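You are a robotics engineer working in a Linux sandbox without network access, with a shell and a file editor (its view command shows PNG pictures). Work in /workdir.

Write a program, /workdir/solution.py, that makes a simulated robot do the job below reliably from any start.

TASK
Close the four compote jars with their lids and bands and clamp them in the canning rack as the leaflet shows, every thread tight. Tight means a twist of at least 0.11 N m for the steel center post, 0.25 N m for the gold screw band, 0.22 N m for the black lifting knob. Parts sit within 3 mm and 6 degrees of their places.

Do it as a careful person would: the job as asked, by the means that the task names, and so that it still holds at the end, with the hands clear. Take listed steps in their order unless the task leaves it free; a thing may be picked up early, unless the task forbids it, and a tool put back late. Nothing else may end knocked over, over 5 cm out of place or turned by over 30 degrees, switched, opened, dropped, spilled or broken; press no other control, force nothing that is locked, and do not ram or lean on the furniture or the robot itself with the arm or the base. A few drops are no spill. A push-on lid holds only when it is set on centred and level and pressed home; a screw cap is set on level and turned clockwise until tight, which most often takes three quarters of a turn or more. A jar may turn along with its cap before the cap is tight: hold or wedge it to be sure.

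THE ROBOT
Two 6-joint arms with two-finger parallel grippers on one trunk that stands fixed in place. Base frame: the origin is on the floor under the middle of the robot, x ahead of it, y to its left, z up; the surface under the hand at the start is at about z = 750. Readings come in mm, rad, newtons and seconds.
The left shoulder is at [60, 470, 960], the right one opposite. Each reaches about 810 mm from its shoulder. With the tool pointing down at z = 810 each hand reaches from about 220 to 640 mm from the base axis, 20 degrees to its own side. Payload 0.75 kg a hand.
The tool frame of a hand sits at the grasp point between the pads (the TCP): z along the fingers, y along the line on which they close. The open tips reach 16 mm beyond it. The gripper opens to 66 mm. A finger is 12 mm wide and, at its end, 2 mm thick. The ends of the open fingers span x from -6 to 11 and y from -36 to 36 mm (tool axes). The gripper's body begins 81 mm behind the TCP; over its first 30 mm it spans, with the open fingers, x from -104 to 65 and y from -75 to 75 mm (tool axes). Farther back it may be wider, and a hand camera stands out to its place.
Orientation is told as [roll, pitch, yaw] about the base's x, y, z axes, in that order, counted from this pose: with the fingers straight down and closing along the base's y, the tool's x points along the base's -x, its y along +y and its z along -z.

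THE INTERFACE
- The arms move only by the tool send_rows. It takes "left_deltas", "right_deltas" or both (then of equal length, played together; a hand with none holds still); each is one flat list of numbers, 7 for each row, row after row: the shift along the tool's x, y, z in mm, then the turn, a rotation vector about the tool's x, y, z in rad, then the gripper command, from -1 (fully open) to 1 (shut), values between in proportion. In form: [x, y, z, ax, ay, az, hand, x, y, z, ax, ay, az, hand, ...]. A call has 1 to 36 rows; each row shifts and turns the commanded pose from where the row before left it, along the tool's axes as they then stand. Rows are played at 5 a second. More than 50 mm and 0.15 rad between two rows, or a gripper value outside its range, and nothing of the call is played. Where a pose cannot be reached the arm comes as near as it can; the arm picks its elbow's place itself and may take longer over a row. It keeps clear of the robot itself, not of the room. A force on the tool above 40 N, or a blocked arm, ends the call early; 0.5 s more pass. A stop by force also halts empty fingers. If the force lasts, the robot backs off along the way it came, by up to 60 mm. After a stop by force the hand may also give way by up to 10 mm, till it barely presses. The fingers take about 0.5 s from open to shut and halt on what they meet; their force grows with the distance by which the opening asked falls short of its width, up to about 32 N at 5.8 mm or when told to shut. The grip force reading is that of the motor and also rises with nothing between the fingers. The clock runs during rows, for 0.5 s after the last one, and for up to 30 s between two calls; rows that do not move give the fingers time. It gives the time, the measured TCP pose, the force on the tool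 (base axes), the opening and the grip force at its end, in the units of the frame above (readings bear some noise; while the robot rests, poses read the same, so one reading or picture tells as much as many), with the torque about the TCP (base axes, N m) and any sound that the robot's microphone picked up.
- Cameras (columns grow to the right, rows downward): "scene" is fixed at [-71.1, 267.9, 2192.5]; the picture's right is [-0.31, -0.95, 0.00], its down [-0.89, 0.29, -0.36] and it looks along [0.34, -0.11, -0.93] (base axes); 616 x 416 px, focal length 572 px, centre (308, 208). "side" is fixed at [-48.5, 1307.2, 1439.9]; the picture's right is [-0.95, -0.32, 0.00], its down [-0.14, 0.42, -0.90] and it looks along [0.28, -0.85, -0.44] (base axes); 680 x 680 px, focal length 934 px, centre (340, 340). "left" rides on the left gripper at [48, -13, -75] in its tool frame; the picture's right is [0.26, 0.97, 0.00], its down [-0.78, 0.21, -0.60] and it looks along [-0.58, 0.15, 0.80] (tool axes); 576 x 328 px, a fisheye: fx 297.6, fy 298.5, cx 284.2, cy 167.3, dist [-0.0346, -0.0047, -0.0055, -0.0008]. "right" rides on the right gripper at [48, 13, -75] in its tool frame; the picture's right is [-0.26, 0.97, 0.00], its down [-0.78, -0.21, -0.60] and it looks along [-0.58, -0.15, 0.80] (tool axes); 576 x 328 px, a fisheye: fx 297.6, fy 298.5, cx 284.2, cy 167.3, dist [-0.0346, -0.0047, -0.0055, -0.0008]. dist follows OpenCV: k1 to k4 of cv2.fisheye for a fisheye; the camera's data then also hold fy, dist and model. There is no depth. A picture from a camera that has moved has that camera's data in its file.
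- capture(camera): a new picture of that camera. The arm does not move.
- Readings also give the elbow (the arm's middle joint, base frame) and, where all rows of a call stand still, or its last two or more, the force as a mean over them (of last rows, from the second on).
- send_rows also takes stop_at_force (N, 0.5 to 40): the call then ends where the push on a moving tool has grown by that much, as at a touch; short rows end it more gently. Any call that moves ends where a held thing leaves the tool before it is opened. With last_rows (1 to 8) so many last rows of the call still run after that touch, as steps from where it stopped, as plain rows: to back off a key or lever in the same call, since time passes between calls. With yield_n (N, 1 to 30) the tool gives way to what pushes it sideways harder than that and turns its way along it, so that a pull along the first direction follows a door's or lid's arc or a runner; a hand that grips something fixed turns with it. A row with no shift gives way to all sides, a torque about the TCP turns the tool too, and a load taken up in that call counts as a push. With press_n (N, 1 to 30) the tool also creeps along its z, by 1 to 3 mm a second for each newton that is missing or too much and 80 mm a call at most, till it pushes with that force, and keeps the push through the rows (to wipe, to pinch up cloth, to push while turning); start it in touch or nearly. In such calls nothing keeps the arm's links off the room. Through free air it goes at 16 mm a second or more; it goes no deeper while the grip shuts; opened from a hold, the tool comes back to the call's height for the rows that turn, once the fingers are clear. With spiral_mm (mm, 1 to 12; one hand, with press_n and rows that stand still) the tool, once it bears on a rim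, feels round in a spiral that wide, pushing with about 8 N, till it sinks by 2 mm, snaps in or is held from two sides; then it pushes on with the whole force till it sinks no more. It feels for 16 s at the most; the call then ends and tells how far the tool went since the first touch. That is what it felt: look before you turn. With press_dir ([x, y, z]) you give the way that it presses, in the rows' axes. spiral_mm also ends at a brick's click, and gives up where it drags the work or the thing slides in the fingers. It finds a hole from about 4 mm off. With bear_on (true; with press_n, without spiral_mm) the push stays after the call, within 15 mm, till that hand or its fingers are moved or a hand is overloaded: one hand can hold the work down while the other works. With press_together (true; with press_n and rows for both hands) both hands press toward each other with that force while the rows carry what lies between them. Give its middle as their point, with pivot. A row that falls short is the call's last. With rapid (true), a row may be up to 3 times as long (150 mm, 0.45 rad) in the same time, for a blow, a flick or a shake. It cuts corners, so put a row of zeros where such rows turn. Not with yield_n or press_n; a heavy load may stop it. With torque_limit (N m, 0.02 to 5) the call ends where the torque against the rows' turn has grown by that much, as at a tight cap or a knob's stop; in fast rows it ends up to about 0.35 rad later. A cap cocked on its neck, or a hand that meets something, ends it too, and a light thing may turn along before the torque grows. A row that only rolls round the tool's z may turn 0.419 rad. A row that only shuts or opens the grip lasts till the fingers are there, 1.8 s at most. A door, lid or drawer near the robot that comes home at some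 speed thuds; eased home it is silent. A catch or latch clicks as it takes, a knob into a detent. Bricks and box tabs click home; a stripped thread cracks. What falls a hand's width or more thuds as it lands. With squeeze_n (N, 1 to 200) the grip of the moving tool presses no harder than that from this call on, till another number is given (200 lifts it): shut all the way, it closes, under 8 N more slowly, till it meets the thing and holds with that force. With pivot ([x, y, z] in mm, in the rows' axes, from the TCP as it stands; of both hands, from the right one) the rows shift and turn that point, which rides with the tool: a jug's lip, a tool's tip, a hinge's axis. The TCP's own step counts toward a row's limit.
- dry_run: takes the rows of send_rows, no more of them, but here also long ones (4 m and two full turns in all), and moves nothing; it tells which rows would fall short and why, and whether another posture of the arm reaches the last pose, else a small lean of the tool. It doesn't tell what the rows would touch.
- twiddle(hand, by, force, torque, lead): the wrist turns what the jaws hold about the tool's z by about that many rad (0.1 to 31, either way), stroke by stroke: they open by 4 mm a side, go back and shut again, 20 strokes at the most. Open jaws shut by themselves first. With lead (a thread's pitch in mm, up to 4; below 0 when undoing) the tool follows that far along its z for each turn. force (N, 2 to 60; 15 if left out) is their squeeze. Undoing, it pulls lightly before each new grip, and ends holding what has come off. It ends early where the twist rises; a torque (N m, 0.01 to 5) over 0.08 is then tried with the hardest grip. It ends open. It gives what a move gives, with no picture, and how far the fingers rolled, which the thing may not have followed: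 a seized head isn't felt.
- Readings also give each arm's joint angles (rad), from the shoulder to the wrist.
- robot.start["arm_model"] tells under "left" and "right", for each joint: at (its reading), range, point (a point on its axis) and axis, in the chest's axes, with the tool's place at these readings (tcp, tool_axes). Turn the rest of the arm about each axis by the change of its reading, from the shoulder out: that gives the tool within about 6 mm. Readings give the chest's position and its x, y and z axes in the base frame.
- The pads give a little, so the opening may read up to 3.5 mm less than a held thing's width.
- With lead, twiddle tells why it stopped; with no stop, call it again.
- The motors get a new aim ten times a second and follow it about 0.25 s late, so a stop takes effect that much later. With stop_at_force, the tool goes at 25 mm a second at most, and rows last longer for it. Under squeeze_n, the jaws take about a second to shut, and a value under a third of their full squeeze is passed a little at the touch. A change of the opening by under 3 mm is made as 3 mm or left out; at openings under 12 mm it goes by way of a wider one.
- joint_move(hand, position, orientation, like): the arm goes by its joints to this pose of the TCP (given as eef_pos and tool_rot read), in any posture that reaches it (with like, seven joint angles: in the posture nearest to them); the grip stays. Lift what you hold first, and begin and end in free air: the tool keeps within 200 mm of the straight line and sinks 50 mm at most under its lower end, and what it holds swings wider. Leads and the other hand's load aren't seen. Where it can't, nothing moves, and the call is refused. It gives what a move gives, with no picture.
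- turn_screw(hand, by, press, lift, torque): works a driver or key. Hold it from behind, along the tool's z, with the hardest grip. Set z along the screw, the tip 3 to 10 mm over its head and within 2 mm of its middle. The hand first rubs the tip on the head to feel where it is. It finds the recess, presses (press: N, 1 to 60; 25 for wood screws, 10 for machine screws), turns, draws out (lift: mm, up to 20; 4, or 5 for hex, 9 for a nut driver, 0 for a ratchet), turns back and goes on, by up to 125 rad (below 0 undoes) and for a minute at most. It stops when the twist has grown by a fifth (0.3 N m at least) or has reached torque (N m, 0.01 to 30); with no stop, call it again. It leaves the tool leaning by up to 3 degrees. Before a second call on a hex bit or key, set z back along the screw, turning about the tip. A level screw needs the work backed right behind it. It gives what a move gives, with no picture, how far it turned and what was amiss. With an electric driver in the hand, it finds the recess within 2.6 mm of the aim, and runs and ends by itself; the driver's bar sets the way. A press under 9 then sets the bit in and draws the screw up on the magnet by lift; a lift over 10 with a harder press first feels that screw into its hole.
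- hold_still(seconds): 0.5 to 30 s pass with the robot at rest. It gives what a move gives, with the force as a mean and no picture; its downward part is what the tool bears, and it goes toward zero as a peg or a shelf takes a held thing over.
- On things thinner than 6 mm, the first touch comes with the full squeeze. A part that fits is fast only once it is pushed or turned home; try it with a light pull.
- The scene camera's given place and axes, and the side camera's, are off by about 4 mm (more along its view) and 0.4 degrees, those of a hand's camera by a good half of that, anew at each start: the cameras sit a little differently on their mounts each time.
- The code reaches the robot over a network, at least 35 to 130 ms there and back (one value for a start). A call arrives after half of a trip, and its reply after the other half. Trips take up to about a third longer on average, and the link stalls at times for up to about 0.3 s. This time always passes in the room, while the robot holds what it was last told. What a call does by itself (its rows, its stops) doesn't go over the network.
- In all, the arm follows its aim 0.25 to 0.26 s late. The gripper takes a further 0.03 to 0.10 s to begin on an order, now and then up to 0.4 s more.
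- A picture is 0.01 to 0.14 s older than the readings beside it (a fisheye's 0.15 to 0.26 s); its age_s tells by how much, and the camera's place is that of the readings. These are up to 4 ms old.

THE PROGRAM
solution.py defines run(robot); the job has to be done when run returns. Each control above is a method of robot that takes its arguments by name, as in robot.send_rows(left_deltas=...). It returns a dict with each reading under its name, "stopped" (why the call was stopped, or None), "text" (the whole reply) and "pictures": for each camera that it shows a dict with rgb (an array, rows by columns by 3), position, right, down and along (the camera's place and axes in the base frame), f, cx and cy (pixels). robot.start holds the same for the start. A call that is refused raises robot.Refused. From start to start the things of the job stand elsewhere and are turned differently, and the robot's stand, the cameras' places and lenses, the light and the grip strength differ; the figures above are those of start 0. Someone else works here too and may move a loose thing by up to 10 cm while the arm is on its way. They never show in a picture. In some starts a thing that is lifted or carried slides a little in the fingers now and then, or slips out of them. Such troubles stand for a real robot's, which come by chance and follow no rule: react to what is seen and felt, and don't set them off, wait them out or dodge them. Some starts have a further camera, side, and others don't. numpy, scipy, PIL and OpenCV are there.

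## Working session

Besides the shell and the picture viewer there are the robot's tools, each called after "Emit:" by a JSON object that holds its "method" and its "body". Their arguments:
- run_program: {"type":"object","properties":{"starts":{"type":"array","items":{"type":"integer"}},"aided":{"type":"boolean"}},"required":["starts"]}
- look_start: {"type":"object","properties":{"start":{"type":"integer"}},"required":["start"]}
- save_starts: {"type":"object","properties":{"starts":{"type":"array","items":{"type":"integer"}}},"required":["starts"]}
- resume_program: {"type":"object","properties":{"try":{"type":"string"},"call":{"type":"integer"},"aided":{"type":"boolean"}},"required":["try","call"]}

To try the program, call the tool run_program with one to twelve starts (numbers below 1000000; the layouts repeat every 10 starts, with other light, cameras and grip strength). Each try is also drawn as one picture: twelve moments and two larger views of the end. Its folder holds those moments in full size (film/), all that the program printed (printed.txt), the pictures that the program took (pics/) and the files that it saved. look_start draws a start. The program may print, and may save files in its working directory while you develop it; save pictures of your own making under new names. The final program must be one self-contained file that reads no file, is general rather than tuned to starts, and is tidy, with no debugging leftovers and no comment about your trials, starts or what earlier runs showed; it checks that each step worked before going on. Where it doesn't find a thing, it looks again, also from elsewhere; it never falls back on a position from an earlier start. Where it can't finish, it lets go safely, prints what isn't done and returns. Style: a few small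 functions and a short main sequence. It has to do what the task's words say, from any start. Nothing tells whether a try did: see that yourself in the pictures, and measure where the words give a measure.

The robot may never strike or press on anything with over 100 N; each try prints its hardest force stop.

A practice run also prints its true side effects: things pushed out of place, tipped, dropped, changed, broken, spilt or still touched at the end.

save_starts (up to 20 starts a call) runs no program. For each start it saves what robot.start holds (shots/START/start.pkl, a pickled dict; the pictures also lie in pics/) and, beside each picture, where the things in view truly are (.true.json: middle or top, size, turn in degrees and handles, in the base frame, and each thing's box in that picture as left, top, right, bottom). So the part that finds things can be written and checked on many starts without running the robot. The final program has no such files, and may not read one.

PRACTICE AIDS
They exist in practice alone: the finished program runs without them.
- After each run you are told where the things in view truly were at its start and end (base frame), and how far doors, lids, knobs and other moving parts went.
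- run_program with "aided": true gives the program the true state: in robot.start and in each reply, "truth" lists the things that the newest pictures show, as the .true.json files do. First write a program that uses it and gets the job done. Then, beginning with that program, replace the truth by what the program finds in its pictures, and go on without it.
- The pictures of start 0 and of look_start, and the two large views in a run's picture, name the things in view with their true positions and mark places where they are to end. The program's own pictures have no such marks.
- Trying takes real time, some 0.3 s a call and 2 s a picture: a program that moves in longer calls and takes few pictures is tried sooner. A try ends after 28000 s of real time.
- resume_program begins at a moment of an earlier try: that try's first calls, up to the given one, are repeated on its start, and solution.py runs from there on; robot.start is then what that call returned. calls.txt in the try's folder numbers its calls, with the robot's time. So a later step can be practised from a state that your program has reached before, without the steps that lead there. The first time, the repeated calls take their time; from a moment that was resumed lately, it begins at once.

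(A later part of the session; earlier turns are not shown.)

```bash
cd /workdir; cat dev/motion.py; cat dev/parts.py
```

```text
import numpy as np, cv2
from scipy.spatial.transform import Rotation
from dbg import log, show

UPPER_ARM = np.array([59.5, 0.0, 300.0])
FOREARM, HAND, REACH = 300.0, 199.8, 597.0
JOINT_LOW = np.array([-2.9, -1.7, 0.42, -2.2, 0.25, -2.85])
JOINT_HIGH = np.array([2.9, 1.15, 2.95, 2.2, 2.12, 2.85])
STIFFNESS = 120e3  # of a joint, N mm/rad
LEAD = np.radians([[-0.2, -1.6, -0.8, -0.03, -0.1, -0.08], [0.2, 0.0, 0.3, 0.03, 0.1, 0.08]])  # of the aim, on falling and on rising angles
LEAD_RANGE = np.radians([0.6, 1.2, 1.3, 0.7, 0.9, 1.0])
DOWN = np.diag([-1.0, 1.0, -1.0])

def rot(v):
    return cv2.Rodrigues(np.asarray(v, float))[0]
def rotvec(R):
    return Rotation.from_matrix(R).as_rotvec()
def rot_y(a):
    return rot([0, a, 0])
def rot_z(a):
    return rot([0, 0, a])
def pose(p=(0, 0, 0), R=np.eye(3)):
    T = np.eye(4)
    T[:3, :3], T[:3, 3] = R, p
    return T
inv, norm = np.linalg.inv, np.linalg.norm
def wrap(a, period=2*np.pi):
    return (a + period/2) % period - period/2

def unit(v):
    return v/(norm(v, axis=-1, keepdims=True) + 1e-12)
def apply(T, P):
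    return np.asarray(P) @ T[:3, :3].T + T[:3, 3]
def nudge(d):
    return pose(d[:3], rot(d[3:]))
def offset(T):
    return np.r_[T[:3, 3], rotvec(T[:3, :3])]
def lift(T, height):
    return pose([0, 0, height]) @ T
def swing(a, b):
    """Rotation vector that takes direction a to direction b."""
    axis = np.cross(a, b)
    return unit(axis)*np.arctan2(norm(axis), np.dot(a, b))

class Arm:
    """One arm, steered joint by joint so that sag and friction can be made up for."""

    def __init__(self, robot, side):
        self.robot, self.side = robot, side
        chest = np.round(robot.start['chest position'])
        self.shoulder = chest + robot.start['arm_model'][side]['point'][1]
        self.error, self.lead = np.zeros(6), LEAD.copy()
        self.grip, self.aim = -1.0, None
        self.note(robot.start)

    def forearm(self, q):
        upper = rot_z(q[0]) @ rot_y(q[1])
        R = upper @ rot_y(q[2])
        return R, self.shoulder + upper @ UPPER_ARM + R[:, 2]*FOREARM

    def forward(self, q):
        R, wrist = self.forearm(q)
        R = R @ rot_z(q[3]) @ rot_y(q[4]) @ rot_z(q[5])
        return pose(wrist + R[:, 2]*HAND, R)

    def jacobian(self, q):
        back = inv(self.forward(q))
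        return np.array([offset(back @ self.forward(q + d)) for d in np.eye(6)*1e-4]).T*1e4

    def with_wrist(self, q, R):
        M = self.forearm(q)[0].T @ R
        return np.r_[q[:3], np.arctan2(M[1, 2], M[0, 2]), np.arccos(M[2, 2]), np.arctan2(M[2, 1], -M[2, 0])]

    def inverse(self, T):
        w = T[:3, 3] - T[:3, 2]*HAND - self.shoulder
        a, crook = norm(UPPER_ARM), np.arctan2(UPPER_ARM[0], UPPER_ARM[2])
        bend = np.arccos(np.clip((w @ w - a*a - FOREARM**2)/(2*a*FOREARM), -1, 1))
        tip = np.arctan2(norm(w[:2]), w[2]) - np.arctan2(FOREARM*np.sin(bend), a + FOREARM*np.cos(bend))
        return self.with_wrist([np.arctan2(w[1], w[0]), tip - crook, bend + crook], T[:3, :3])

    def allows(self, T):
        q = self.inverse(T)
        return bool(np.all(q > JOINT_LOW) and np.all(q < JOINT_HIGH))

    def within_reach(self, T):
        """The pose, leant outward as far as it takes to reach it."""
        d = T[:3, 3] - self.shoulder
        turn = swing(T[:3, 2], d)
        most = np.arccos(np.clip((d @ d + HAND**2 - REACH**2)/(2*HAND*norm(d)), -1, 1))
        return pose(T[:3, 3], rot(unit(turn)*max(norm(turn) - most, 0)) @ T[:3, :3])

    def upright(self, p, spin=0.0):
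        """Fingers down at p; with no spin the camera is on the side of the shoulder."""
        d = np.asarray(p) - self.shoulder
        return pose(p, rot_z(np.arctan2(d[1], d[0]) + spin) @ DOWN)

    def note(self, reply):
        get = lambda name: reply[f'{self.side}_{name}']
        self.reply = reply
        q = np.delete(get('joint angles'), 2)*([-1, 1, 1, -1, 1, -1] if self.side == 'left' else 1)
        told = pose(get('eef_pos'), Rotation.from_euler('xyz', get('tool_rot')).as_matrix() @ DOWN)
        weight = np.array([0.005]*3 + [0.6]*3)
        J = self.jacobian(q)*weight[:, None]
        self.read = q + np.linalg.solve(J.T @ J + np.eye(6), J.T @ (offset(inv(self.forward(q)) @ told)*weight))
        self.gap, self.force, self.moment = get('finger_gap'), np.array(get('force')), np.array(get('moment'))

    @property
    def q(self):
        return self.read + self.error

    @property
    def tool(self):
        return self.forward(self.q)

    @property
    def lever(self):
        return norm((self.tool[:3, 3] - self.shoulder)[:2])

    def play(self, aims, rest=1, **options):
        """Send joint aims as rows; False if the robot stopped on the way."""
        if self.aim is None:
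            self.aim, T = self.read, self.forward(self.read)
            self.note(self.robot.joint_move(hand=self.side, position=T[:3, 3].tolist(), like=self.reply[self.side + '_joint angles'],
                                            orientation=Rotation.from_matrix(T[:3, :3] @ DOWN).as_euler('xyz').tolist()))
        rows = []
        for aim in aims:
            D = offset(inv(self.forward(self.aim)) @ self.forward(aim))
            rolls_only = np.array_equal(aim[:5], self.aim[:5])
            n = int(1 + max(norm(D[:3])/42, 0 if rolls_only else norm(D[3:])/0.13, np.abs(aim - self.aim).max()/0.3))
            poses = [self.forward(q) for q in np.linspace(self.aim, aim, n + 1)]
            rows += [[*offset(inv(A) @ B), self.grip] for A, B in zip(poses, poses[1:])]
            self.aim = aim
        rows += [[0.0]*6 + [self.grip]]*rest
        for i in range(0, len(rows), 36):
            self.note(self.robot.send_rows(**{self.side + '_deltas': np.ravel(rows[i:i + 36]).tolist()}, **options))
            if self.reply['stopped'] or 'leant on' in self.reply['text']:
                self.aim = None
                return False
        return True

    def follow(self, path, free=True, **options):
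        """Go through joint targets, each joint led by its friction; in free air that lead is learnt."""
        aim = self.read if self.aim is None else self.aim
        aims, last, way, joints = [], self.q, np.full(6, -1), np.arange(6)
        for q in path:
            moves = np.abs(q - last) > 6e-4
            way, last = np.where(moves, q > last, way), np.where(moves, q, last)
            aim = np.where(moves, q - self.error + self.lead[way, joints], aim)
            aims.append(aim)
        return self.play(aims, **options) and (not free or self.learn(way))

    def learn(self, way):
        """Note how far the joints that went that way trail their aims; False if something holds the arm back."""
        joints = np.arange(6)
        usual = np.where(way < 0, LEAD.mean(0), LEAD[way, joints])
        behind = offset(inv(self.forward(self.read)) @ self.forward(self.aim - usual))
        if norm(behind[:3]) > 26 or norm(behind[3:]) > 0.075:
            log('    held back', behind)
            self.aim, self.lead = None, LEAD.copy()
            return False
        extra = self.aim - self.read - usual
        extra += (extra - extra.clip(-LEAD_RANGE, LEAD_RANGE))[2]*np.array([0, 0.5, -1, 0, 0.5, 0])  # near full stretch the elbow is ill-defined
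        change = (usual + extra.clip(-LEAD_RANGE, LEAD_RANGE) - self.lead[way, joints])*(way >= 0)
        self.lead[way[:3], joints[:3]] += change[:3]
        self.lead[:, 3:] += 0.6*change[3:]
        return True

    def line(self, A, B, step=30):
        """Poses from A to B, straight but for the swing about the shoulder."""
        def split(T):
            d = T[:3, 3] - self.shoulder
            azimuth = np.arctan2(d[1], d[0])
            R = rot_z(-azimuth) @ T[:3, :3] @ DOWN
            lean = swing([0, 0, 1], R[:, 2])
            return np.array([azimuth, norm(d[:2]), d[2], lean[0], lean[1], rotvec(rot(-lean) @ R)[2]])
        a, b = split(A), split(B)
        n = int(1 + max(norm(B[:3, 3] - A[:3, 3])/step, norm(b[3:] - a[3:])/0.11))
        return [self.within_reach(pose(self.shoulder + rot_z(c[0]) @ [c[1], 0, c[2]],
                                       rot_z(c[0]) @ rot([c[3], c[4], 0]) @ rot_z(c[5]) @ DOWN))
                for c in np.linspace(a, b, n + 1)[1:]]

    def go(self, *stops, step=30, **options):
        """Pass through the stops, pausing at each so that no corner is cut."""
        return self.trace([T for A, B in zip((self.tool, *stops), stops) for T in self.line(A, B, step) + [B]][:-1], **options)

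    def trace(self, poses, **options):
        return self.follow([self.inverse(self.within_reach(T)).clip(JOINT_LOW, JOINT_HIGH) for T in poses], **options)

    def solve(self, T, depth, slack):
        """Joint angles that put the point at depth along the tool where it is at T, the wrist making up for small errors of waist and elbow."""
        now, T = self.q, self.within_reach(T)
        q, point = self.inverse(T), apply(T, [0, 0, depth])
        if abs(q[2] - now[2])*FOREARM*np.sin(now[2]/2 - 0.1) < slack:
            q[1:3] += np.array([0.495, -1])*(q[2] - now[2])
        if abs(q[0] - now[0]) < 0.003:
            q[0] = now[0]
        for _ in range(3):
            q = self.with_wrist(q, rot(swing(T[:3, 2], point - self.forearm(q)[1])) @ T[:3, :3])
            q[1] += (apply(self.forward(q), [0, 0, depth]) - point)[2]/self.lever
        return q.clip(JOINT_LOW - 0.05, JOINT_HIGH + 0.05)

    def step(self, T, depth=12.0):
        """A short move that may meet resistance."""
        self.follow(np.linspace(self.q, self.solve(T, depth, 3.5), 3)[1:], free=False)

    def sink(self, height):
        """Lower the hand with the shoulder alone, which keeps it best in line."""
        self.follow([self.q + [0, k*height/self.lever, 0, 0, 0, 0] for k in (0.5, 1)], free=False)

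    def settle(self, T, depth=12.0, within=0.7, short=(-1.3, 1.3)):
        """Line the point at depth along the tool up with where it is at T, so far short of it that sinking would get it there."""
        T = self.within_reach(T)
        for _ in range(12):
            now, q = self.q, self.solve(T, depth, 2.2)
            ahead = inv(T) @ self.forward([now[0], q[1], *now[2:]])
            high_enough = short[0] < (q[1] - now[1])*self.lever < short[1]
            if high_enough and norm(apply(ahead, [0, 0, depth])[:2]) < within and norm(offset(ahead)[3:]) < 0.028:
                log('    settled', _)
                return True
            q[1] = now[1] if high_enough else q[1] - np.mean(short)/self.lever
            move = (q - now)*(np.abs(q - now) > [0, 0, 0, within/330, within/330, 0.014])
            run_up = -np.sign(move)*(np.abs(move) < 0.008)*[0, 0, 0, 0.008, 0.008, 0]  # the wrist sticks on shorter moves
            n = int(1 + norm(self.forward(q)[:3, 3] - self.tool[:3, 3])/6)
            if not self.follow([now + run_up]*2*bool(run_up.any()) + list(np.linspace(now + run_up, now + move, n + 1)[1:])):
                break
        log('    settled not')
        return False

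    def press(self, newtons):
        """Lean along the tool's z with at least that force."""
        aim = (self.read if self.aim is None else self.aim).copy()
        aim[1:3] = (self.read + self.lead[1] + self.jacobian(self.read)[2]*newtons/STIFFNESS)[1:3]
        self.play([aim])

    def relax(self):
        """Take the load off all joints, so that the arm stays put when the fingers open."""
        self.play([self.read + self.lead.mean(0)*[0, 1, 1, 0, 1, 0]], rest=0)

    def roll(self, angles, **options):
        aim = self.read if self.aim is None else self.aim
        self.play([aim + [0, 0, 0, 0, 0, a] for a in angles], rest=0, **options)
        log('    roll', self.read[5], -self.moment @ self.forward(self.read)[:3, 2], 'p', self.tool[:3, 3], self.reply['stopped'])
        return -self.moment @ self.forward(self.read)[:3, 2]

    def twist(self, end, torque):
        """Roll clockwise, to about that joint angle at most; True once the held thing has come to a stop or has long resisted with over that torque."""
        felt, firm, hard = self.roll(np.arange(0.1, end - self.read[5], 0.1), torque_limit=0.13), 0, 0
        for _ in range(45):
            if self.read[5] > min(end + (0.25 if felt > 0.13 else -0.15), JOINT_HIGH[5]):
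                break
            felt = self.roll([0.2 if felt < 0.1 and self.reply['stopped'] is None else 0.05])
            firm, hard = firm + (felt > torque + 0.04), (hard + 1)*(felt > torque + 0.17)
            if firm > 12 or hard > 1 or felt > torque + 0.3:
                return True
        return False

    def open(self, gap=66.0):
        self.grip = float(np.clip(1 - gap/33, -1, 1))
        self.play([], rest=2)

    def shut(self):
        self.grip = 1.0
        self.play([], rest=3)
from vision import *

def finger_edges(gap):
    ends = [((-1.43, 0, 16.2), (-19.04, 4.63, -35), 22), ((0.5, 0.04, 16.2), (6.2, 0.04, 16.2), 6),
            ((8.34, 1.69, 16.2), (14.07, 11.27, -10), 16)]
    P = np.concatenate([np.linspace(a, b, n + 1)[1:] for a, b, n in ends]) + [0, gap/2, 0]
    D = np.concatenate([np.tile(unit(np.subtract(b, a)), (n, 1)) for a, b, n in ends])
    return np.r_[P, P*[1, -1, 1]], np.r_[D, D*[1, -1, 1]]

FINGER = np.array([(-1.5, 0, 16.2), (8.4, 0, 16.2), (8.4, 1.8, 16.2), (17, 16, -21), (24, 26, -36), (24, 26, -60),
                   (-27.6, 30, -60), (-27.6, 6.9, -60)])

def mask_fingers(view, mount, gap):
    for side in (1, -1):
        P = (FINGER + [0, gap/2, 0])*[1, side, 1]
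        outline = view.pixels(apply(inv(mount), np.linspace(P, np.roll(P, -1, 0), 9, axis=1).reshape(-1, 3)))
        cv2.fillPoly(view.free, [np.round(outline).astype(np.int32)], 0)
    view.free = cv2.erode(view.free, np.ones((7, 7), np.uint8))

def camera_mount(view, given, gap):
    """The hand camera's pose on the tool, corrected by where it sees the fingers."""
    model, view.T = lambda view, T: finger_edges(gap), np.eye(4)
    T = max((slide([view], model, pose([0, 0, dz]) @ inv(given), 6, 0) for dz in range(-4, 5, 2)), key=lambda start: start[0])[1]
    return inv(refine([view], model, T, [2.2]*3 + [0.004]*3, (6, 4, 3, 2, 1.5)).T)

TABLE, BOARD = 750.0, 762.0
DECK, POCKET = 18.3, 53.2

def around(radius, turn=0.0):
    return [(radius*np.cos(a), radius*np.sin(a)) for a in turn + np.arange(4)*np.pi/2]

def underside(radius, z):
    """A ring that shows only from below."""
    return Solid([(0, z), (radius, z), (radius + 0.1, z - 0.001)])

# Of each kind of part: how many there are, radii and tops of cylinders that enclose it, its width in the fingers, how wide they
# open for it and how far down they reach, the turn after which it looks the same, the share of its edges that show, and its shape.
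Kind = namedtuple('Kind', 'name count bulk width opening tips period clear shape')
Kind.radius, Kind.height = property(lambda kind: kind.bulk[0][0]), property(lambda kind: kind.bulk[-1][1])
KINDS = {kind.name: kind for kind in (
    Kind('rack', 1, [(85, DECK), (3, DECK + 9)], 6, 26, DECK + 3, np.pi/2, 0.7,
         [Solid([(85, 1), (85, DECK), (0, DECK)]), Solid([(2.9, DECK), (2.9, DECK + 9), (0, DECK + 9)])]
         + [Solid([(29, DECK), (27.3, DECK), (27.3, DECK - 2)], 6, at, k*np.pi/2) for k, at in enumerate(around(POCKET))]),
    Kind('plate', 1, [(78, 3), (13, 15)], 26, 44, 5.5, np.pi/2, 0.75,
         [Solid([(78, 0), (78, 3), (0, 3)]), Solid([(0, 3), (13, 3), (13, 15), (3.1, 15), (3.1, 10)])]
         + [Solid([(12, 3), (10.75, 3), (10.75, 0)], 0, at) for at in around(53.3, np.pi/4)]),
    Kind('band', 4, [(27, 20.3)], 54, 66, 6, 0, 0.82, [Solid([(23.8, 5), (23.8, 0), (27, 0), (27, 20.3), (16.7, 20.3), (16.7, 18)])]),
    Kind('lid', 4, [(22, 14)], 44, 60, 6.5, 0, 0.78,
         [Solid([(22.1, 7.9), (22.15, 8.4), (22.15, 13.2), (0, 14.2)]), underside(22.15, 6), underside(17.6, 2)]),
    Kind('collar', 1, [(11, 12.5)], 22, 40, 3, 0, 0.75, [Solid([(0, 0.2), (11, 0.2), (11, 12.4), (3.45, 12.4), (3.45, 5)])]),
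    Kind('knob', 1, [(17, 25)], 34, 52, 9, np.pi/4, 0.55,
         [Solid([(0, 10.3), (17, 10.3), (17, 21.7), (14.3, 25), (0, 25)], 8, (0, 0), np.pi/8, 1.9), Solid([(3.5, 4), (3.5, 0), (11, 0), (11, 10.3)])]),
    Kind('jar', 4, [(29, 50), (22, 62)], 50, 66, 29, np.pi/3, 0.6,
         [Solid([(0, 5), (25, 5), (25, 45.6), (0, 52)], 6), Solid([(17.7, 46), (17.7, 55), (0, 55)])]),
    Kind('post', 1, [(10.5, 60), (3, 96)], 18, 38, 34, np.pi/3, 0.55,
         [Solid([(0, 1), (9, 1), (9, 59.4), (0, 60.5)], 6), Solid([(3, 60), (3, 95.5), (0, 96.3)])]))}

def hull(kind):
    """Points all over a part's surface."""
    rings = [outline(solid, r)[0] + [*solid.at, z] for solid in kind.shape for r, z in solid.profile if r]
    return np.concatenate(rings + [[[0, 0, 0]], np.c_[around(kind.bulk[-1][0]), [kind.height]*4]])

HULLS = {name: hull(kind) for name, kind in KINDS.items()}

def resting(kind, R, place):
    """Pose of a part that is turned by R and rests with its middle over a place."""
    return pose([*(place[:2] - R[:2, 2]*kind.height/2), place[2] - (HULLS[kind.name] @ R[2]).min()], R)

class Thing:
    """A part and the pose of its foot; if that is only a guess, how likely it is and the places on which it may rest."""

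    def __init__(self, kind, T, score=1.0, places=None):
        self.kind, self.T, self.score = kind, T, score
        self.places = places or [np.r_[self.centre[:2], z] for z in (TABLE, BOARD)]

    @property
    def centre(self):
        return apply(self.T, [0, 0, self.kind.height/2])

    @property
    def tilt(self):
        return np.arccos(np.clip(self.T[2, 2], -1, 1))

    @property
    def points(self):
        return apply(self.T, HULLS[self.kind.name])

    @property
    def top(self):
        return self.points[:, 2].max()

    @property
    def radius(self):
        return norm((self.points - self.centre)[:, :2], axis=1).max()

    def apart(self, P):
        """How far the points stay from it and, if it stands upright, from what is under it."""
        X = apply(inv(self.T), P)
        r, under = norm(X[:, :2], axis=1), -X[:, 2] - 999*(self.tilt < 0.12)
        return min(np.max([r - radius, X[:, 2] - top, under], 0).min() for radius, top in self.kind.bulk)
```

```bash
cd /workdir; cat dev/vision.py
```

```text
from motion import *
from collections import namedtuple

def slopes(rgb):
    tone = cv2.GaussianBlur(np.sqrt(rgb + np.float32(8))*20, (0, 0), 0.8)
    return [cv2.Sobel(tone, cv2.CV_32F, *d, scale=1/8) for d in ((1, 0), (0, 1))]

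def edge_maps(slope):
    """Edge strength, from 0 to 1, across each of eight directions."""
    xx, xy, yy = ((slope[i]*slope[j]).sum(2) for i, j in ((0, 0), (0, 1), (1, 1)))
    across = [np.sqrt(np.abs(np.cos(a)**2*xx + np.sin(2*a)*xy + np.sin(a)**2*yy)) for a in np.arange(8)*np.pi/8]
    return [cv2.GaussianBlur((np.maximum(e - across[k - 4], 0)/(e + 8)).astype(np.float32), (0, 0), 0.8) for k, e in enumerate(across)]

def colours(rgb):
    """Red over green, green over blue and brightness, all as logarithms."""
    L = np.log(rgb + np.float32(12))
    return np.stack([L[..., 0] - L[..., 1], L[..., 1] - L[..., 2], L.mean(-1)], -1)

class View:
    def __init__(self, picture):
        self.rgb = picture['rgb']
        axes = np.array([picture['right'], picture['down'], picture['along']]).T
        self.T = pose(picture['position'], Rotation.from_matrix(axes).as_matrix())
        self.focal = np.array([picture['f'], picture.get('fy', picture['f'])])
        self.dist = picture.get('dist')
        self.centre = np.array([picture['cx'], picture['cy']]) - (0.5 if self.dist is None else 0)
        self.size = np.array(self.rgb.shape[1::-1])
        self.free = np.zeros(self.rgb.shape[:2], np.uint8)
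        self.free[3:-3, 3:-3] = 1
        if self.dist is not None:
            v, u = np.indices(self.free.shape)
            self.free[np.hypot(u - self.centre[0], v - self.centre[1]) > 0.985*self.focal[0]] = 0
        self.slope = slopes(self.rgb)
        self.widened = {}

    def pixels(self, X):
        if self.dist is None:
            return X[..., :2]/X[..., 2:]*self.focal + self.centre
        r = np.hypot(X[..., 0], X[..., 1]) + 1e-9
        angle = np.minimum(np.arctan2(r, X[..., 2]), 1.5)
        bent = angle*np.polyval([*self.dist[::-1], 1], angle**2)
        return X[..., :2]*(bent/r)[..., None]*self.focal + self.centre

    def rays(self, uv):
        d = (np.asarray(uv, float) - self.centre)/self.focal
        if self.dist is None:
            return unit(np.concatenate([d, np.ones_like(d[..., :1])], -1))
        bent = angle = norm(d, axis=-1, keepdims=True) + 1e-9
        for _ in range(8):
            angle = bent/np.polyval([*self.dist[::-1], 1], angle**2)
        return np.concatenate([d*np.sin(angle)/bent, np.cos(angle)], -1)

    def sample(self, image, uv, blend=cv2.INTER_LINEAR):
        flat = np.asarray(uv, np.float32).reshape(-1, 2)
        n = len(flat)
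        flat = np.concatenate([flat, np.zeros((-n % 512 + 512, 2), np.float32)]).reshape(-1, 512, 2)
        out = cv2.remap(image, flat, None, blend)
        return out.reshape((-1,) + image.shape[2:])[:n].reshape(np.shape(uv)[:-1] + image.shape[2:])

    def sees(self, uv):
        return self.sample(self.free, uv, cv2.INTER_NEAREST) > 0

    def edges_within(self, slack):
        """For each direction, how much it speaks for an edge that one lies within slack pixels; with a margin of 200 pixels."""
        if slack not in self.widened:
            box = np.ones((2*slack + 1,)*2, np.uint8)
            self.widened[slack] = [np.pad((cv2.dilate(m*self.free, box) - 0.16 - 0.035*slack)*self.free, 200) for m in edge_maps(self.slope)]
        return self.widened[slack]

    def cover(self, P):
        """Leave out the part of the picture that these points (base frame) span."""
        X = apply(inv(self.T), P)
        if X[:, 2].min() > 10:
            cv2.fillConvexPoly(self.free, cv2.convexHull(np.round(self.pixels(X)).astype(np.int32)), 0)

    def ignore(self, group, T):
        """Leave out the edges of a group that stands at T."""
        P, D = edges(group, inv(self.T) @ T)
        ends = [np.round(self.pixels(apply(inv(self.T) @ T, P + along*D))).astype(np.int32) for along in (-3, 3)]
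        cv2.polylines(self.free, np.stack(ends, 1), False, 0, 4)

    def trace(self, X, D):
        """Pixels and picture normals of edge points X with directions D (camera frame)."""
        uv = self.pixels(X)
        return uv, unit(self.pixels(X + 0.05*D) - uv)[:, ::-1]*[1, -1]

    def match(self, uv, normal, span):
        """Offset along each normal to the likeliest edge, and that edge's strength."""
        steps = np.arange(-span - 0.5, span + 0.51, 0.5)
        tangent = normal[:, ::-1]*[1, -1]
        at = uv[:, None, None] + normal[:, None, None]*steps[:, None, None] + tangent[:, None, None]*np.array([-1., 0, 1])[:, None]
        gx, gy = (self.sample(g, at).mean(2) for g in self.slope)
        power = norm(gx*normal[:, None, :1] + gy*normal[:, None, 1:], axis=2)
        cross = norm(gx*tangent[:, None, :1] + gy*tangent[:, None, 1:], axis=2)
        a, b, c = power[:, :-2], power[:, 1:-1], power[:, 2:]
        worth = ((b >= a) & (b > c) & (b > 2*cross[:, 1:-1]))*b/(b + 8)
        i = (worth*np.exp(-0.7*(steps[1:-1]/span)**2)).argmax(1)
        k = np.arange(len(uv))
        a, b, c = a[k, i], b[k, i], c[k, i]
        return steps[1:-1][i] + 0.25*np.clip((a - c)/np.minimum(a - 2*b + c, -1e-6), -1, 1), worth[k, i]

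Solid = namedtuple('Solid', 'profile sides at turn notch', defaults=(0, (0, 0), 0, 0))
LOBE = [-0.13, 0.13, 0.29, 0.495]

def outline(solid, r):
    """Corners of a round, flat-sided or lobed solid's section, their neighbours and the normals of the sides between."""
    n = solid.sides or 6*int(np.clip(r/2.2, 2, 16))
    a, radius = (np.arange(n) + 0.5)*2*np.pi/n, r/np.cos(np.pi/n)
    if solid.notch:
        a, radius = np.ravel(a[:, None] - np.pi/n + LOBE), r - np.tile([0, 0, 1, 1], n)*solid.notch
    A = np.c_[radius*np.cos(a + solid.turn), radius*np.sin(a + solid.turn), 0*a]
    B = np.roll(A, -1, 0)
    return A, B, unit(B - A)[:, [1, 0, 2]]*[1, -1, 0]

def solid_edges(solid, eye):
    """Points and directions of the rims, corners and outlines of a solid that face the eye."""
    r, z = np.array(solid.profile, float).T
    dr, dz, base = np.diff(r), np.diff(z), np.array([*solid.at, 0.0])
    P, D = [], []
    for k in range(len(r) - 1):
        if r[k] == 0:
            continue
        A, B, out = outline(solid, r[k])
        faces = lambda j: ((eye - base - A - [0, 0, z[k]])*(out*dz[j] - [0, 0, dr[j]])).sum(1) > 0
        if k:
            convex = dr[k - 1]*dz[k] - dz[k - 1]*dr[k] > 0
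            keep, n = faces(k - 1) | faces(k) if convex else faces(k - 1) & faces(k), int(r[k]/2.2) if solid.sides == 6 else 1
            for t in (np.arange(n) + 0.5)/n:
                P.append((A + t*(B - A))[keep] + [0, 0, z[k]])
                D.append(unit(B - A)[keep])
        if dz[k] > 5:
            shown, before = faces(k), np.roll(faces(k), 1)
            corners = A[(shown | before) & (norm(A, axis=1) > r[k] - 0.1) if solid.sides else shown != before]
            for h in np.arange(z[k] + 1.5, z[k + 1] - 1, 3):
                P.append(corners + [0, 0, h])
                D.append(0*corners + [0, 0, 1])
    return np.concatenate(P) + base, np.concatenate(D)

def hidden(shape, P, eye, margin=-0.5):
    """Which points P a shape hides from the eye (all in the shape's frame)."""
    out = np.zeros(len(P), bool)
    d = eye - P
    rise = np.where(np.abs(d[:, 2]) < 1e-6, 1e-6, d[:, 2])
    for solid in shape:
        for (r0, z0), (r1, z1) in zip(solid.profile, solid.profile[1:]):
            if z1 > z0:
                ends = np.sort([(z0 - min(margin, 0)/5 - P[:, 2])/rise, (z1 + min(margin, 0)/5 - P[:, 2])/rise], axis=0).clip(0, 1)
                flat = P[:, :2] - solid.at
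                t = np.clip(-(flat*d[:, :2]).sum(1)/((d[:, :2]**2).sum(1) + 1e-9), *ends)
                near = flat + t[:, None]*d[:, :2]
                if solid.sides == 6:
                    a = solid.turn + np.arange(3)*np.pi/3
                    size = np.abs(near @ [np.cos(a), np.sin(a)]).max(1)
                else:
                    size = norm(near, axis=1)
                out |= (ends[1] > ends[0]) & (size < min(r0, r1) + margin - (solid.notch if margin < 0 else 0))
    return out

def edges(group, T, screens=()):
    """Visible edges of a group of (shape, pose) that stands at T in the camera's frame; screens hide them."""
    eye = inv(T)[:3, 3]
    P, D = [], []
    for shape, S in group:
        for solid in shape:
            p, d = solid_edges(solid, apply(inv(S), eye))
            P.append(apply(S, p))
            D.append(d @ S[:3, :3].T)
    P, D = np.concatenate(P), np.concatenate(D)
    keep = np.ones(len(P), bool)
    for shape, S, margin in [(*g, -0.5) for g in group] + [(shape, inv(T) @ S, 2.0) for shape, S in screens]:
        keep &= ~hidden(shape, apply(inv(S), P), apply(inv(S), eye), margin)
    return P[keep], D[keep]

Fit = namedtuple('Fit', 'T share count total spread')

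def refine(views, model, W, sigma, spans=(6, 5, 4, 3, 3, 2, 2, 1.5)):
    """Move pose W till the edges of model(view, W) lie on those of the pictures, which may be shifted a little against each other."""
    prior, shifts = W, np.zeros((len(views), 2))
    stiff = 1/np.r_[sigma, [2 if len(views) > 1 else 1e-3]*shifts.size]**2
    for span in spans:
        rows = []
        for view, shift, slot in zip(views, shifts, np.eye(len(views))):
            T, (P, D) = inv(view.T) @ W, model(view, W)
            uv, normal = view.trace(apply(T, P), D @ T[:3, :3].T)
            keep = view.sees(uv + shift)
            P, uv, normal = P[keep], uv[keep], normal[keep]
            G = np.stack([((view.pixels(apply(T, P) + 0.01*axis) - uv)*normal).sum(1)*100 for axis in T[:3, :3].T], 1)
            rows.append((np.c_[G, np.cross(P, G), np.kron(slot, normal)], *view.match(uv + shift, normal, span)))
        J, miss, worth = map(np.concatenate, zip(*rows))
        if len(J) < 8:
            return Fit(W, 0.0, 0, 0, np.asarray(sigma, float))
        step = np.zeros(len(stiff))
        for _ in range(4):
            left = miss - J @ step
            weight = worth/(1 + (left/(0.3*span))**2)**2*2
            H = J.T @ (J*weight[:, None]) + np.diag(stiff)
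            step = np.linalg.solve(H, J.T @ (weight*miss) - stiff*np.r_[offset(inv(prior) @ W), shifts.ravel()])
        W, shifts = W @ nudge(step[:6]), shifts + step[6:].reshape(-1, 2)
    good = (np.abs(left) < 0.7) & (worth > 0.2)
    return Fit(W, good.mean(), int(good.sum()), len(good), np.sqrt(np.diag(inv(H)))[:6])

def slide(views, model, W, reach, slack):
    """Shift pose W level, by up to reach, to where the model's edges lie within slack pixels of most edges; gives a score and the pose."""
    line = np.linspace(-reach, reach, 2*int(min(reach/(0.3 + 0.3*slack), 45)) + 1)
    shifts = np.stack(np.meshgrid(line, line, [0.0]), -1).reshape(-1, 3)
    score, stride = np.zeros(len(shifts)), 1 + slack//2
    for view in views:
        T, (P, D) = inv(view.T) @ W, model(view, W)
        uv, normal = view.trace(apply(T, P), D @ T[:3, :3].T)
        keep = ((uv > -80) & (uv < view.size + 80)).all(1)
        if keep.any():
            middle = apply(T, P[keep].mean(0))
            moves = view.pixels(middle + shifts @ view.T[:3, :3]) - view.pixels(middle)
            n, maps = min(int(np.abs(moves).max()) + 2, 118), view.edges_within(slack)
            bins = np.round(np.arctan2(normal[keep, 1], normal[keep, 0])*8/np.pi).astype(int) % 8
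            total = sum(maps[b][v - n:v + n + 1:stride, u - n:u + n + 1:stride] for (u, v), b in zip(np.round(uv[keep] + 200).astype(int), bins))
            score += view.sample(total, (moves + n)/stride)
    return score.max(), pose(shifts[score.argmax()]) @ W

def search(views, group, guesses, sigma, reach=0, screens=(), par=0.45):
    """Fit a group to the pictures from guesses at its pose, trying places within reach of each and, if it may be turned far, poses in between."""
    model = lambda view, W: edges(group, inv(view.T) @ W, [(shape, inv(view.T) @ S) for shape, S in screens])
    best = lambda starts, n: [W for _, W in sorted(starts, key=lambda start: -start[0])[:n]]
    if reach and max(sigma[3:5]) > 0.05:
        middle, dice = pose([0, 0, np.mean(group[0][0][0].profile, 0)[1]]), np.random.default_rng(0)
        starts = [slide(views, model, W, reach, 3) for W in guesses]
        for n, scale, slack in ((20, 0.5, 3), (14, 0.3, 2), (10, 0.15, 1)):
            starts = [max((slide(views, model, W @ middle @ nudge(dice.normal(0, sigma)*scale*(k > 0)) @ inv(middle), 6, slack) for k in range(9)),
                          key=lambda start: start[0]) for W in best(starts, n)]
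        guesses = best(starts, 6)
    elif reach:
        guesses = best([slide(views, model, W, reach, int(len(views) > 1)) for W in guesses], 4)
    return max((refine(views, model, W, sigma) for W in guesses), key=lambda fit: fit.count - par*fit.total)
```

```bash
cd /workdir; cat dev/survey.py; cat dev/hand.py
```

```text
from parts import *

class Plan:
    """The scene camera's picture, laid flat just above the board, and where each kind of thing may lie in it."""
    CELL, HEIGHT = 2.0, 775.0

    def __init__(self, view, shift):
        self.eye, self.shift = view.T[:3, 3], shift
        self.xy = np.stack(np.meshgrid(np.arange(150, 820, self.CELL), np.arange(-760, 800, self.CELL), indexing='ij'), -1)
        uv = view.pixels(apply(inv(view.T), np.dstack([self.xy, np.full(self.xy.shape[:2], self.HEIGHT)])))
        rgb = view.sample(view.rgb, uv)
        self.edge_maps, self.colour = edge_maps(slopes(rgb)), colours(rgb)
        middle = self.colour[(np.abs(self.xy - [470, 50]) < [130, 300]).all(2)]
        self.red, self.yellow, self.bright = np.moveaxis(self.colour - np.median(middle[middle[:, 0] > np.percentile(middle[:, 0], 40)], 0), 2, 0)
        self.brown = (np.abs(self.red) < 0.075) & (np.abs(self.yellow) < 0.07)
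        _, labels, stats, _ = cv2.connectedComponentsWithStats(cv2.morphologyEx(np.uint8(self.brown), cv2.MORPH_OPEN, np.ones((7, 7))))
        board = self.xy[labels == 1 + stats[1:, cv2.CC_STAT_AREA].argmax()]
        self.board = cv2.boxPoints(cv2.minAreaRect(np.float32(self.at_height(board, BOARD))))

    def at_height(self, xy, z):
        return self.eye[:2] + (xy - self.eye[:2])*(z - self.eye[2])/(self.HEIGHT - self.eye[2])

    def kernel(self, radius):
        n = int(radius/self.CELL) + 3
        v, u = np.mgrid[-n:n + 1, -n:n + 1]*self.CELL
        return np.hypot(u, v), np.round(np.arctan2(v, u)*8/np.pi) % 8

    def ring(self, image, inner, outer):
        """Mean of the image between two radii about each place."""
        r, _ = self.kernel(outer)
        k = np.float32((r >= inner) & (r <= outer))
        return cv2.filter2D(np.float32(image), -1, k/k.sum())

    def rim(self, radius):
        """How well a circle about each place follows edges."""
        r, bins = self.kernel(radius)
        k = np.float32(np.maximum(1 - np.abs(r - radius)/self.CELL, 0))
        return sum(cv2.filter2D(m, -1, k*(bins == b)) for b, m in enumerate(self.edge_maps))/k.sum()

    def likelihood(self, name):
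        ramp = lambda image, a, b: np.clip((image - a)/(b - a), 0, 1)
        grey = ramp(self.red, -0.08, -0.14)
        if name in ('rack', 'plate'):
            radius = 85 if name == 'rack' else 78
            return self.rim(radius)*self.ring(grey, 0, radius - 4)
        if name == 'lid':
            return self.rim(21)*self.ring(ramp(self.red, -0.22, -0.28), 0, 17)
        if name == 'band':
            hollow = ramp(self.ring(self.bright, 18, 24) - self.ring(self.bright, 0, 10), -0.1, 0.2)
            return (self.rim(26) + self.rim(16.5))/2*hollow*ramp(self.ring(self.yellow, 18, 26), -0.1, 0.05)
        if name == 'jar':
            filled = np.max([ramp(self.yellow, 0.05, 0.15), ramp(self.red - self.yellow, 0, 0.1)*(self.yellow < -0.1),
                             ramp(self.bright, 0.15, 0.35)], 0)
            return self.rim(27)*self.ring(~self.brown, 0, 26)**2*ramp(self.ring(filled, 0, 24), -0.1, 0.5)
        if name == 'knob':
            return self.rim(16)*self.ring(grey*ramp(self.bright, 0.05, -0.2), 0, 13)
        if name == 'collar':
            return self.ring(ramp(self.red, 0.1, 0.35)*ramp(self.yellow, -0.22, -0.12), 0, 11)*(1 - self.ring(self.red > 0.15, 17, 23))*0.6
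        return self.ring(grey, 0, 9)*self.ring(self.brown, 22, 30)**2*0.6

    def find(self, name, count, taken):
        """The likeliest things of a kind, best first, away from those that are taken."""
        kind = KINDS[name]
        xy = self.at_height(self.xy, BOARD + kind.height*0.7)
        score = self.likelihood(name)*((xy > self.board.min(0) - [45, 110]) & (xy < self.board.max(0) + [65, 110])).all(2)
        found, new = [], taken
        for _ in range(count):
            for thing in new:
                for z in (BOARD, thing.top):
                    seen = self.eye[:2] + (thing.centre[:2] - self.shift - self.eye[:2])*(self.HEIGHT - self.eye[2])/(z - self.eye[2])
                    cell = np.round((seen - self.xy[0, 0])/self.CELL).astype(int)
                    cv2.circle(score, cell[::-1].tolist(), int((thing.kind.radius + 0.5*kind.radius)/self.CELL), 0, -1)
            best = np.unravel_index(score.argmax(), score.shape)
            new = [Thing(kind, pose([*(xy[best] + self.shift), BOARD]), score[best])]
            found += new
        return found

    def changes(self, before, lost, floors):
        """Guesses at a lost thing where the picture differs from an earlier one, the likeliest first; floors gives heights to rest on."""
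        kind, change = lost.kind, cv2.GaussianBlur(self.colour - before.colour, (0, 0), 1.2)
        change = norm(change - np.median(change, (0, 1)), axis=2)
        score = self.ring(np.clip(change/0.15 - 0.5, 0, 1), 0, min(kind.radius, 40))
        score *= np.exp(-norm(self.at_height(self.xy, BOARD + 30) - lost.centre[:2], axis=2)/250)
        found = []
        for _ in range(4):
            best = np.unravel_index(score.argmax(), score.shape)
            seen = lambda z: self.at_height(self.xy[best], z + min(kind.height/2, kind.radius)) + self.shift
            places = [np.r_[seen(z), z] for z in floors(seen(BOARD + 30))]
            found.append(Thing(kind, pose(places[len(places)//2]), score[best], places))
            cv2.circle(score, (int(best[1]), int(best[0])), int((kind.radius + 25)/self.CELL), 0, -1)
        return found
from survey import *
from scipy.optimize import least_squares

class Trouble(Exception):
    """A step did not work out."""

def alone(kind):
    return [(kind.shape, np.eye(4))]

def level(T, z):
    """The pose, set level at height z."""
    return pose([*T[:2, 3], z], rot(swing(T[:3, 2], [0, 0, 1])) @ T[:3, :3])

def yaw(T):
    return np.arctan2(T[1, 0], T[0, 0])

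def hand_points(gap):
    """Points on the fingers, on the underside of the gripper and its camera, and round the wrist."""
    up = np.array([0, 6, 12, 20, 30, 45, 60])
    finger = [np.c_[x, side*(gap/2 + y), 16.2 - up] for side in (1, -1) for x, y in (
        (-1.5 - 0.34*up, 0.1*up), (-1.5 - 0.25*up, 2 + 0.3*up), (3.4 + 0*up, 2 + 0.37*up), (8.4 + 0.22*up, 2 + 0.37*up))]
    x, y = np.mgrid[-104:70:14, -75:76:15].reshape(2, -1)
    body = np.c_[x, y, np.where(x > 35, -66, -81)][(np.abs(x) < 40) | (np.abs(y) < 35)]
    a, z = np.mgrid[0:6.2:0.42, -240:-100:18].reshape(2, -1)
    return np.concatenate(finger + [body, np.c_[48*np.cos(a), 48*np.sin(a), z]])

def clearance(T, gap, things, floor):
    """How far the hand at T stays from the things, the robot's trunk, the board and the floor under the fingertips."""
    local = hand_points(gap)
    P = apply(T, local)
    apart = [t.apart(P) for t in things if norm(t.centre[:2] - T[:2, 3]) < 320]
    return min(apart + [np.maximum(P[:, 0] - 205, P[:, 0] + P[:, 2] - 1015).min(), 3*(P[:, 2] - np.where(local[:, 2] > -10, floor, BOARD)).min()])

def turns(kind, tilts):
    """Ways in which a part may be turned, for each of the tilts."""
    for tilt in tilts:
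        ways = round(np.sin(tilt)*(24 if kind.height > 50 else 12))
        spins = np.arange(0, kind.period + 0.01, 0.2 if not ways or kind.name == 'plate' else 0.6)
        for a in np.linspace(0, 2*np.pi, ways or 1, endpoint=False):
            yield from (rot_z(a) @ rot_y(tilt) @ rot_z(spin) for spin in spins)

def screens_of(things, thing):
    """Those of the things that are known well and stand near enough to hide some of the thing."""
    return [(t.kind.shape, t.T) for t in things if t.score == 1 and norm((t.centre - thing.centre)[:2]) < t.radius + thing.radius + 50]

def find(views, thing, things, reach):
    """Where the thing lies near where it is thought to be; None if the pictures leave a doubt. It takes two to tell a tilt."""
    kind, screens, flips = thing.kind, screens_of(things, thing), thing.kind.name in ('lid', 'band', 'knob')
    tries = [([0], 0.012)] + [([np.pi], 0.012)]*flips
    if len(views) > 1:
        tries.append(([0.15, 0.3, 0.5, 0.75] if kind.name == 'plate' else [0.3, 0.6, 0.9, 1.25, 1.57] + [2.1, 2.5, 2.85]*flips, 0.25))
    fits = [search(views, alone(kind), [resting(kind, R, place) for R in turns(kind, tilts) for place in thing.places],
                   [6, 6, 4, slack, slack, 0.2], reach, screens, 0.72*kind.clear) for tilts, slack in tries]
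    merits = [(fit.count - 0.72*kind.clear*fit.total)/len(views) for fit in fits]
    best = fits[np.argmax(np.add(merits, [3, 0, 0][:len(fits)]))]
    log('  find', kind.name, len(views), *[f'{fit.T[:3, 3].round()} t{np.degrees(np.arccos(fit.T[2, 2].clip(-1, 1))):.0f} {fit.share:.2f} {m:.0f};' for fit, m in zip(fits, merits)])
    show(views[-1], alone(kind), best, kind.name, screens)
    sure = len(views) > 1 or best is fits[0] and best.share > 0.92*kind.clear
    return Thing(kind, best.T) if sure and max(merits) > 5 else None

class Hand(Arm):
    """An arm with its camera and what it holds."""

    def __init__(self, robot, side):
        super().__init__(robot, side)
        view = View(robot.start['pictures'][side])
        self.mount = camera_mount(view, inv(self.tool) @ view.T, self.gap)
        self.held, self.width, self.lost, self.view, self.parked = None, 0, None, None, False

    def look(self):
        view = View(self.robot.capture(camera=self.side)['pictures'][self.side])
        view.T = self.tool @ self.mount
        mask_fingers(view, self.mount, self.gap)
        self.view = view
        return view

    def headroom(self, T, things, wide=22):
        """How far the hand at T, with what it holds, would have to rise to pass over the board and the things."""
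        P = hand_points(self.gap if self.held else 66)
        P = apply(T, np.r_[P, apply(self.held.T, HULLS[self.held.kind.name])] if self.held else P)
        return 27 + max([BOARD - P[:, 2].min()] + [
            t.top - P[norm(P[:, :2] - t.centre[:2], axis=1) < t.radius + wide, 2].min(initial=np.inf) for t in things])

    def travel(self, T, things):
        """Go to T, passing over the things on the way; what is held is carried no higher than that takes."""
        self.parked, now, T, step = False, self.tool, self.within_reach(T), 18 if self.held else 30
        way = [now] + self.line(now, T, step)
        xy, z = np.array([S[:2, 3] for S in way]), np.array([S[2, 3] for S in way])
        need = z + [self.headroom(S, things, min(10 + 0.4*norm(p - xy[-1]), 22)) for S, p in zip(way, xy)]
        fixed = [0, -1] if self.held else slice(None)
        need[fixed] = np.maximum(need, z)[fixed]
        k = np.arange(len(way))
        way = [lift(S, rise) for S, rise in zip(way, (need - 1.3*step*np.abs(k - k[:, None])).max(1) - z)]
        up = self.line(now, way[0], 25) + way[:1] if way[0][2, 3] > now[2, 3] + 2 else []
        down = way[-1:] + self.line(way[-1], T, 25) if way[-1][2, 3] > T[2, 3] + 2 else []
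        moved = self.trace(up + way[1:] + down)
        log('travel', self.side, T[:3, 3], 'top', max(S[2, 3] for S in way), 'err', self.tool[:3, 3] - T[:3, 3], self.reply['stopped'])
        self.check_hold()
        if not moved:
            raise Trouble('the arm was stopped on its way')

    def park(self, things):
        if not self.parked:
            self.travel(self.upright([140, 710*np.sign(self.shoulder[1]), 1020]), things)
            self.parked = True

    def check_hold(self):
        if self.held and (self.gap < 2.5 or 'left the tool' in self.reply['text']):
            self.held, self.lost = None, Thing(self.held.kind, self.tool @ self.held.T)
            raise Trouble(f'the {self.lost.kind.name} has slipped out')
        if self.held and abs(self.gap - self.width) > 3 + 0.15*self.width:
            self.width = self.gap
            raise Trouble(f'the {self.held.kind.name} is not held as it should be')

    def views(self, thing, things):
        """Pictures of a thing from above, from one side after another."""
        out = (thing.centre - self.shoulder)*[1, 1, 0]
        for spin, aside in ((0, 0), (1.6, 18), (-1.6, 18)):
            T = self.upright([*(thing.centre - unit(out)*max(norm(out) - 580, 0)*0.3)[:2], thing.top + 60], spin) @ pose([aside, 0, 0])
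            self.travel(lift(T, max(self.headroom(T, things), 0)), things + [thing])
            yield self.look()

    def grasps(self, thing, things, leans):
        """Tool poses that can take the thing, best first."""
        kind, tilted = thing.kind, np.sin(thing.tilt) > 0.12
        R = thing.T[:3, :3] if tilted else rot(swing(thing.T[:3, 2], [0, 0, np.sign(thing.T[2, 2])])) @ thing.T[:3, :3]
        step = kind.period if kind.period and not tilted and kind.name != 'rack' else np.pi/12
        spins = np.arange(0, 2*np.pi - 0.01, step) + (np.arctan2(R[2, 1], R[2, 0]) + np.pi/2 if tilted else 0)
        point, floor = apply(thing.T, [0, 0, kind.tips + (6 if tilted else 4)]), thing.points[:, 2].min()
        ranked = []
        for across in np.c_[np.cos(spins), np.sin(spins)] @ R[:, :2].T:
            frame = rot_z(np.arctan2(across[1], across[0]) - np.pi/2) @ rot([np.arcsin(across[2]), 0, 0])
            for lean in leans if abs(across[2]) < 0.55 else []:
                pad = [3, 0, 10 if tilted else 12] if tilted or lean else [0.8, 0, 12]
                T = pose(point, frame @ rot_y(lean) @ DOWN) @ pose(-np.array(pad))
                rise = max(floor + 1.2 - apply(T, hand_points(kind.opening))[:, 2].min(), 0)
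                T = lift(T, rise)
                q, slant = self.inverse(T), norm(swing(-T[:3, 2], R[:, 2]))
                if self.allows(T) and q[2] > 0.56 and rise < 6 and (kind.name != 'plate' or slant < 0.55):
                    room = min(clearance(T @ pose([0, 0, -back]), kind.opening, things, floor) for back in (0, 25))
                    strain = 0.7*abs(q[5]) + 20*max(0.75 - q[2], 0) + 6*max(0.6 - q[4], 0)
                    ranked.append((strain - min(room, 7) + 8*abs(lean) + 16*abs(across[2]), room, T))
        return [T for _, room, T in sorted(ranked, key=lambda r: r[0]) if room > 0]

    def grasp(self, thing, T, things):
        """Close the fingers on the thing, with the tool at T."""
        kind, grip = thing.kind, inv(thing.T) @ T
        above = pose([0, 0, -max(thing.top - T[2, 3] + 30, 28)])
        self.grip = float(np.clip(1 - kind.opening/33, -1, 1))
        self.travel(T @ above, things + [thing])
        view = self.look()
        slack = [3, 0.04, 0.04] if thing.tilt > 0.12 else [1.5, 0.012, 0.012]
        fit = search([view], alone(kind), [thing.T], [4, 4, *slack, 0.1], 6, screens_of(things, thing))
        log('  again', fit.T[:3, 3] - thing.T[:3, 3], fit.share, fit.count)
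        show(view, alone(kind), fit, 'pre')
        if fit.share < 0.55*kind.clear:
            raise Trouble(f'the {kind.name} has moved')
        W = fit.T if thing.tilt > 0.12 else level(fit.T, fit.T[2, 3])
        if not kind.period:
            W = pose(W[:3, 3], rot(swing(thing.T[:3, 2], W[:3, 2])) @ thing.T[:3, :3])
        T = W @ grip
        self.settle(T @ pose([0, 0, -max(thing.top - T[2, 3] + 22, 20)]), within=2, short=(-4, 4))
        self.go(T @ pose([0, 0, -5]), step=12)
        self.close_on(Thing(kind, W), T)

    def close_on(self, thing, T):
        kind = thing.kind
        ok = self.settle(T, within=0.9)
        self.shut()
        self.held, self.width = Thing(kind, inv(self.tool) @ thing.T), self.gap
        log('  gripped', ok, self.gap, self.held.T[:3, 3], self.force)
        self.held.T[1, 3] -= apply(self.held.T, [0, 0, kind.tips])[1]
        if not (0.85 if thing.tilt < 0.12 else 0.6)*kind.width - 3 < self.gap < kind.width + 10:
            self.held = None
            raise Trouble(f'the fingers missed the {kind.name}')

    def weigh_up(self, view):
        """Update where the held thing sits in the fingers, in which it may have slid or swung."""
        kind, pads = self.held.kind, self.tool @ pose([3, 0, 11])
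        if kind.period == np.pi/3 and self.gap < 1.05*kind.width:  # a hexagon turns its flats to the pads
            self.held.T = self.held.T @ pose(R=rot_z(wrap(np.arctan2(self.held.T[1, 1], self.held.T[1, 0]), kind.period)))
        fit = search([view], alone(kind), [self.tool @ self.held.T], [1.5, 1.5, 1.5, 0.05, 0.05, 0.05])
        if fit.share < 0.8*kind.clear:
            guesses = [pads @ pose([0, 0, down], rot_y(a)) @ inv(pads) @ self.tool @ self.held.T for down in (0, 5, 10) for a in np.arange(-0.6, 0.7, 0.2)]
            other = search([view], alone(kind), guesses, [3, 3, 3, 0.12, 0.12, 0.1], 7)
            log('  slid?', fit.share, other.share, offset(inv(self.tool @ self.held.T) @ other.T)*[1, 1, 1, 57, 57, 57])
            fit = other if other.share > fit.share + 0.12 else fit
        log('  held', offset(inv(self.tool @ self.held.T) @ fit.T)*[1, 1, 1, 57, 57, 57], fit.share, fit.count, 'at', (inv(self.tool) @ fit.T)[:3, 3], 'gap', self.gap)
        show(view, alone(kind), fit, 'held')
        if fit.share > 0.5*kind.clear:
            self.held.T = inv(self.tool) @ fit.T

    def release(self):
        """Open the fingers and draw back along them."""
        kind, self.held = self.held and self.held.kind, None
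        self.relax()
        self.open(kind.opening if kind else min(self.gap + 14, 66))
        self.go(self.tool @ pose([0, 0, -max(kind.height - kind.tips + 14, 35) if kind else -50]), step=15)

    def set_down(self, W, things):
        """Put the held thing on the board, at about pose W; gives it as it lies there."""
        kind, place = self.held.kind, np.r_[Thing(self.held.kind, W).centre[:2], BOARD]
        self.travel(lift(W @ inv(self.held.T), 22), things)
        self.weigh_up(self.look())
        R = (self.tool @ self.held.T)[:3, :3]
        W = resting(kind, rot(swing(R[:, 2], W[:3, 2])) @ R, place)
        T = W @ inv(self.held.T)
        T = lift(T, max(BOARD + 1 - apply(T, hand_points(self.gap))[:, 2].min(), 0))
        self.settle(T, self.held.centre[2], within=2.5, short=(3, 9))
        self.step(lift(T, -2.5), self.held.centre[2])
        log('  set down', self.tool[:3, 3] - T[:3, 3], self.force, 'axis', (self.tool @ self.held.T)[:3, 2])
        self.check_hold()
        self.release()
        return Thing(kind, W)
```

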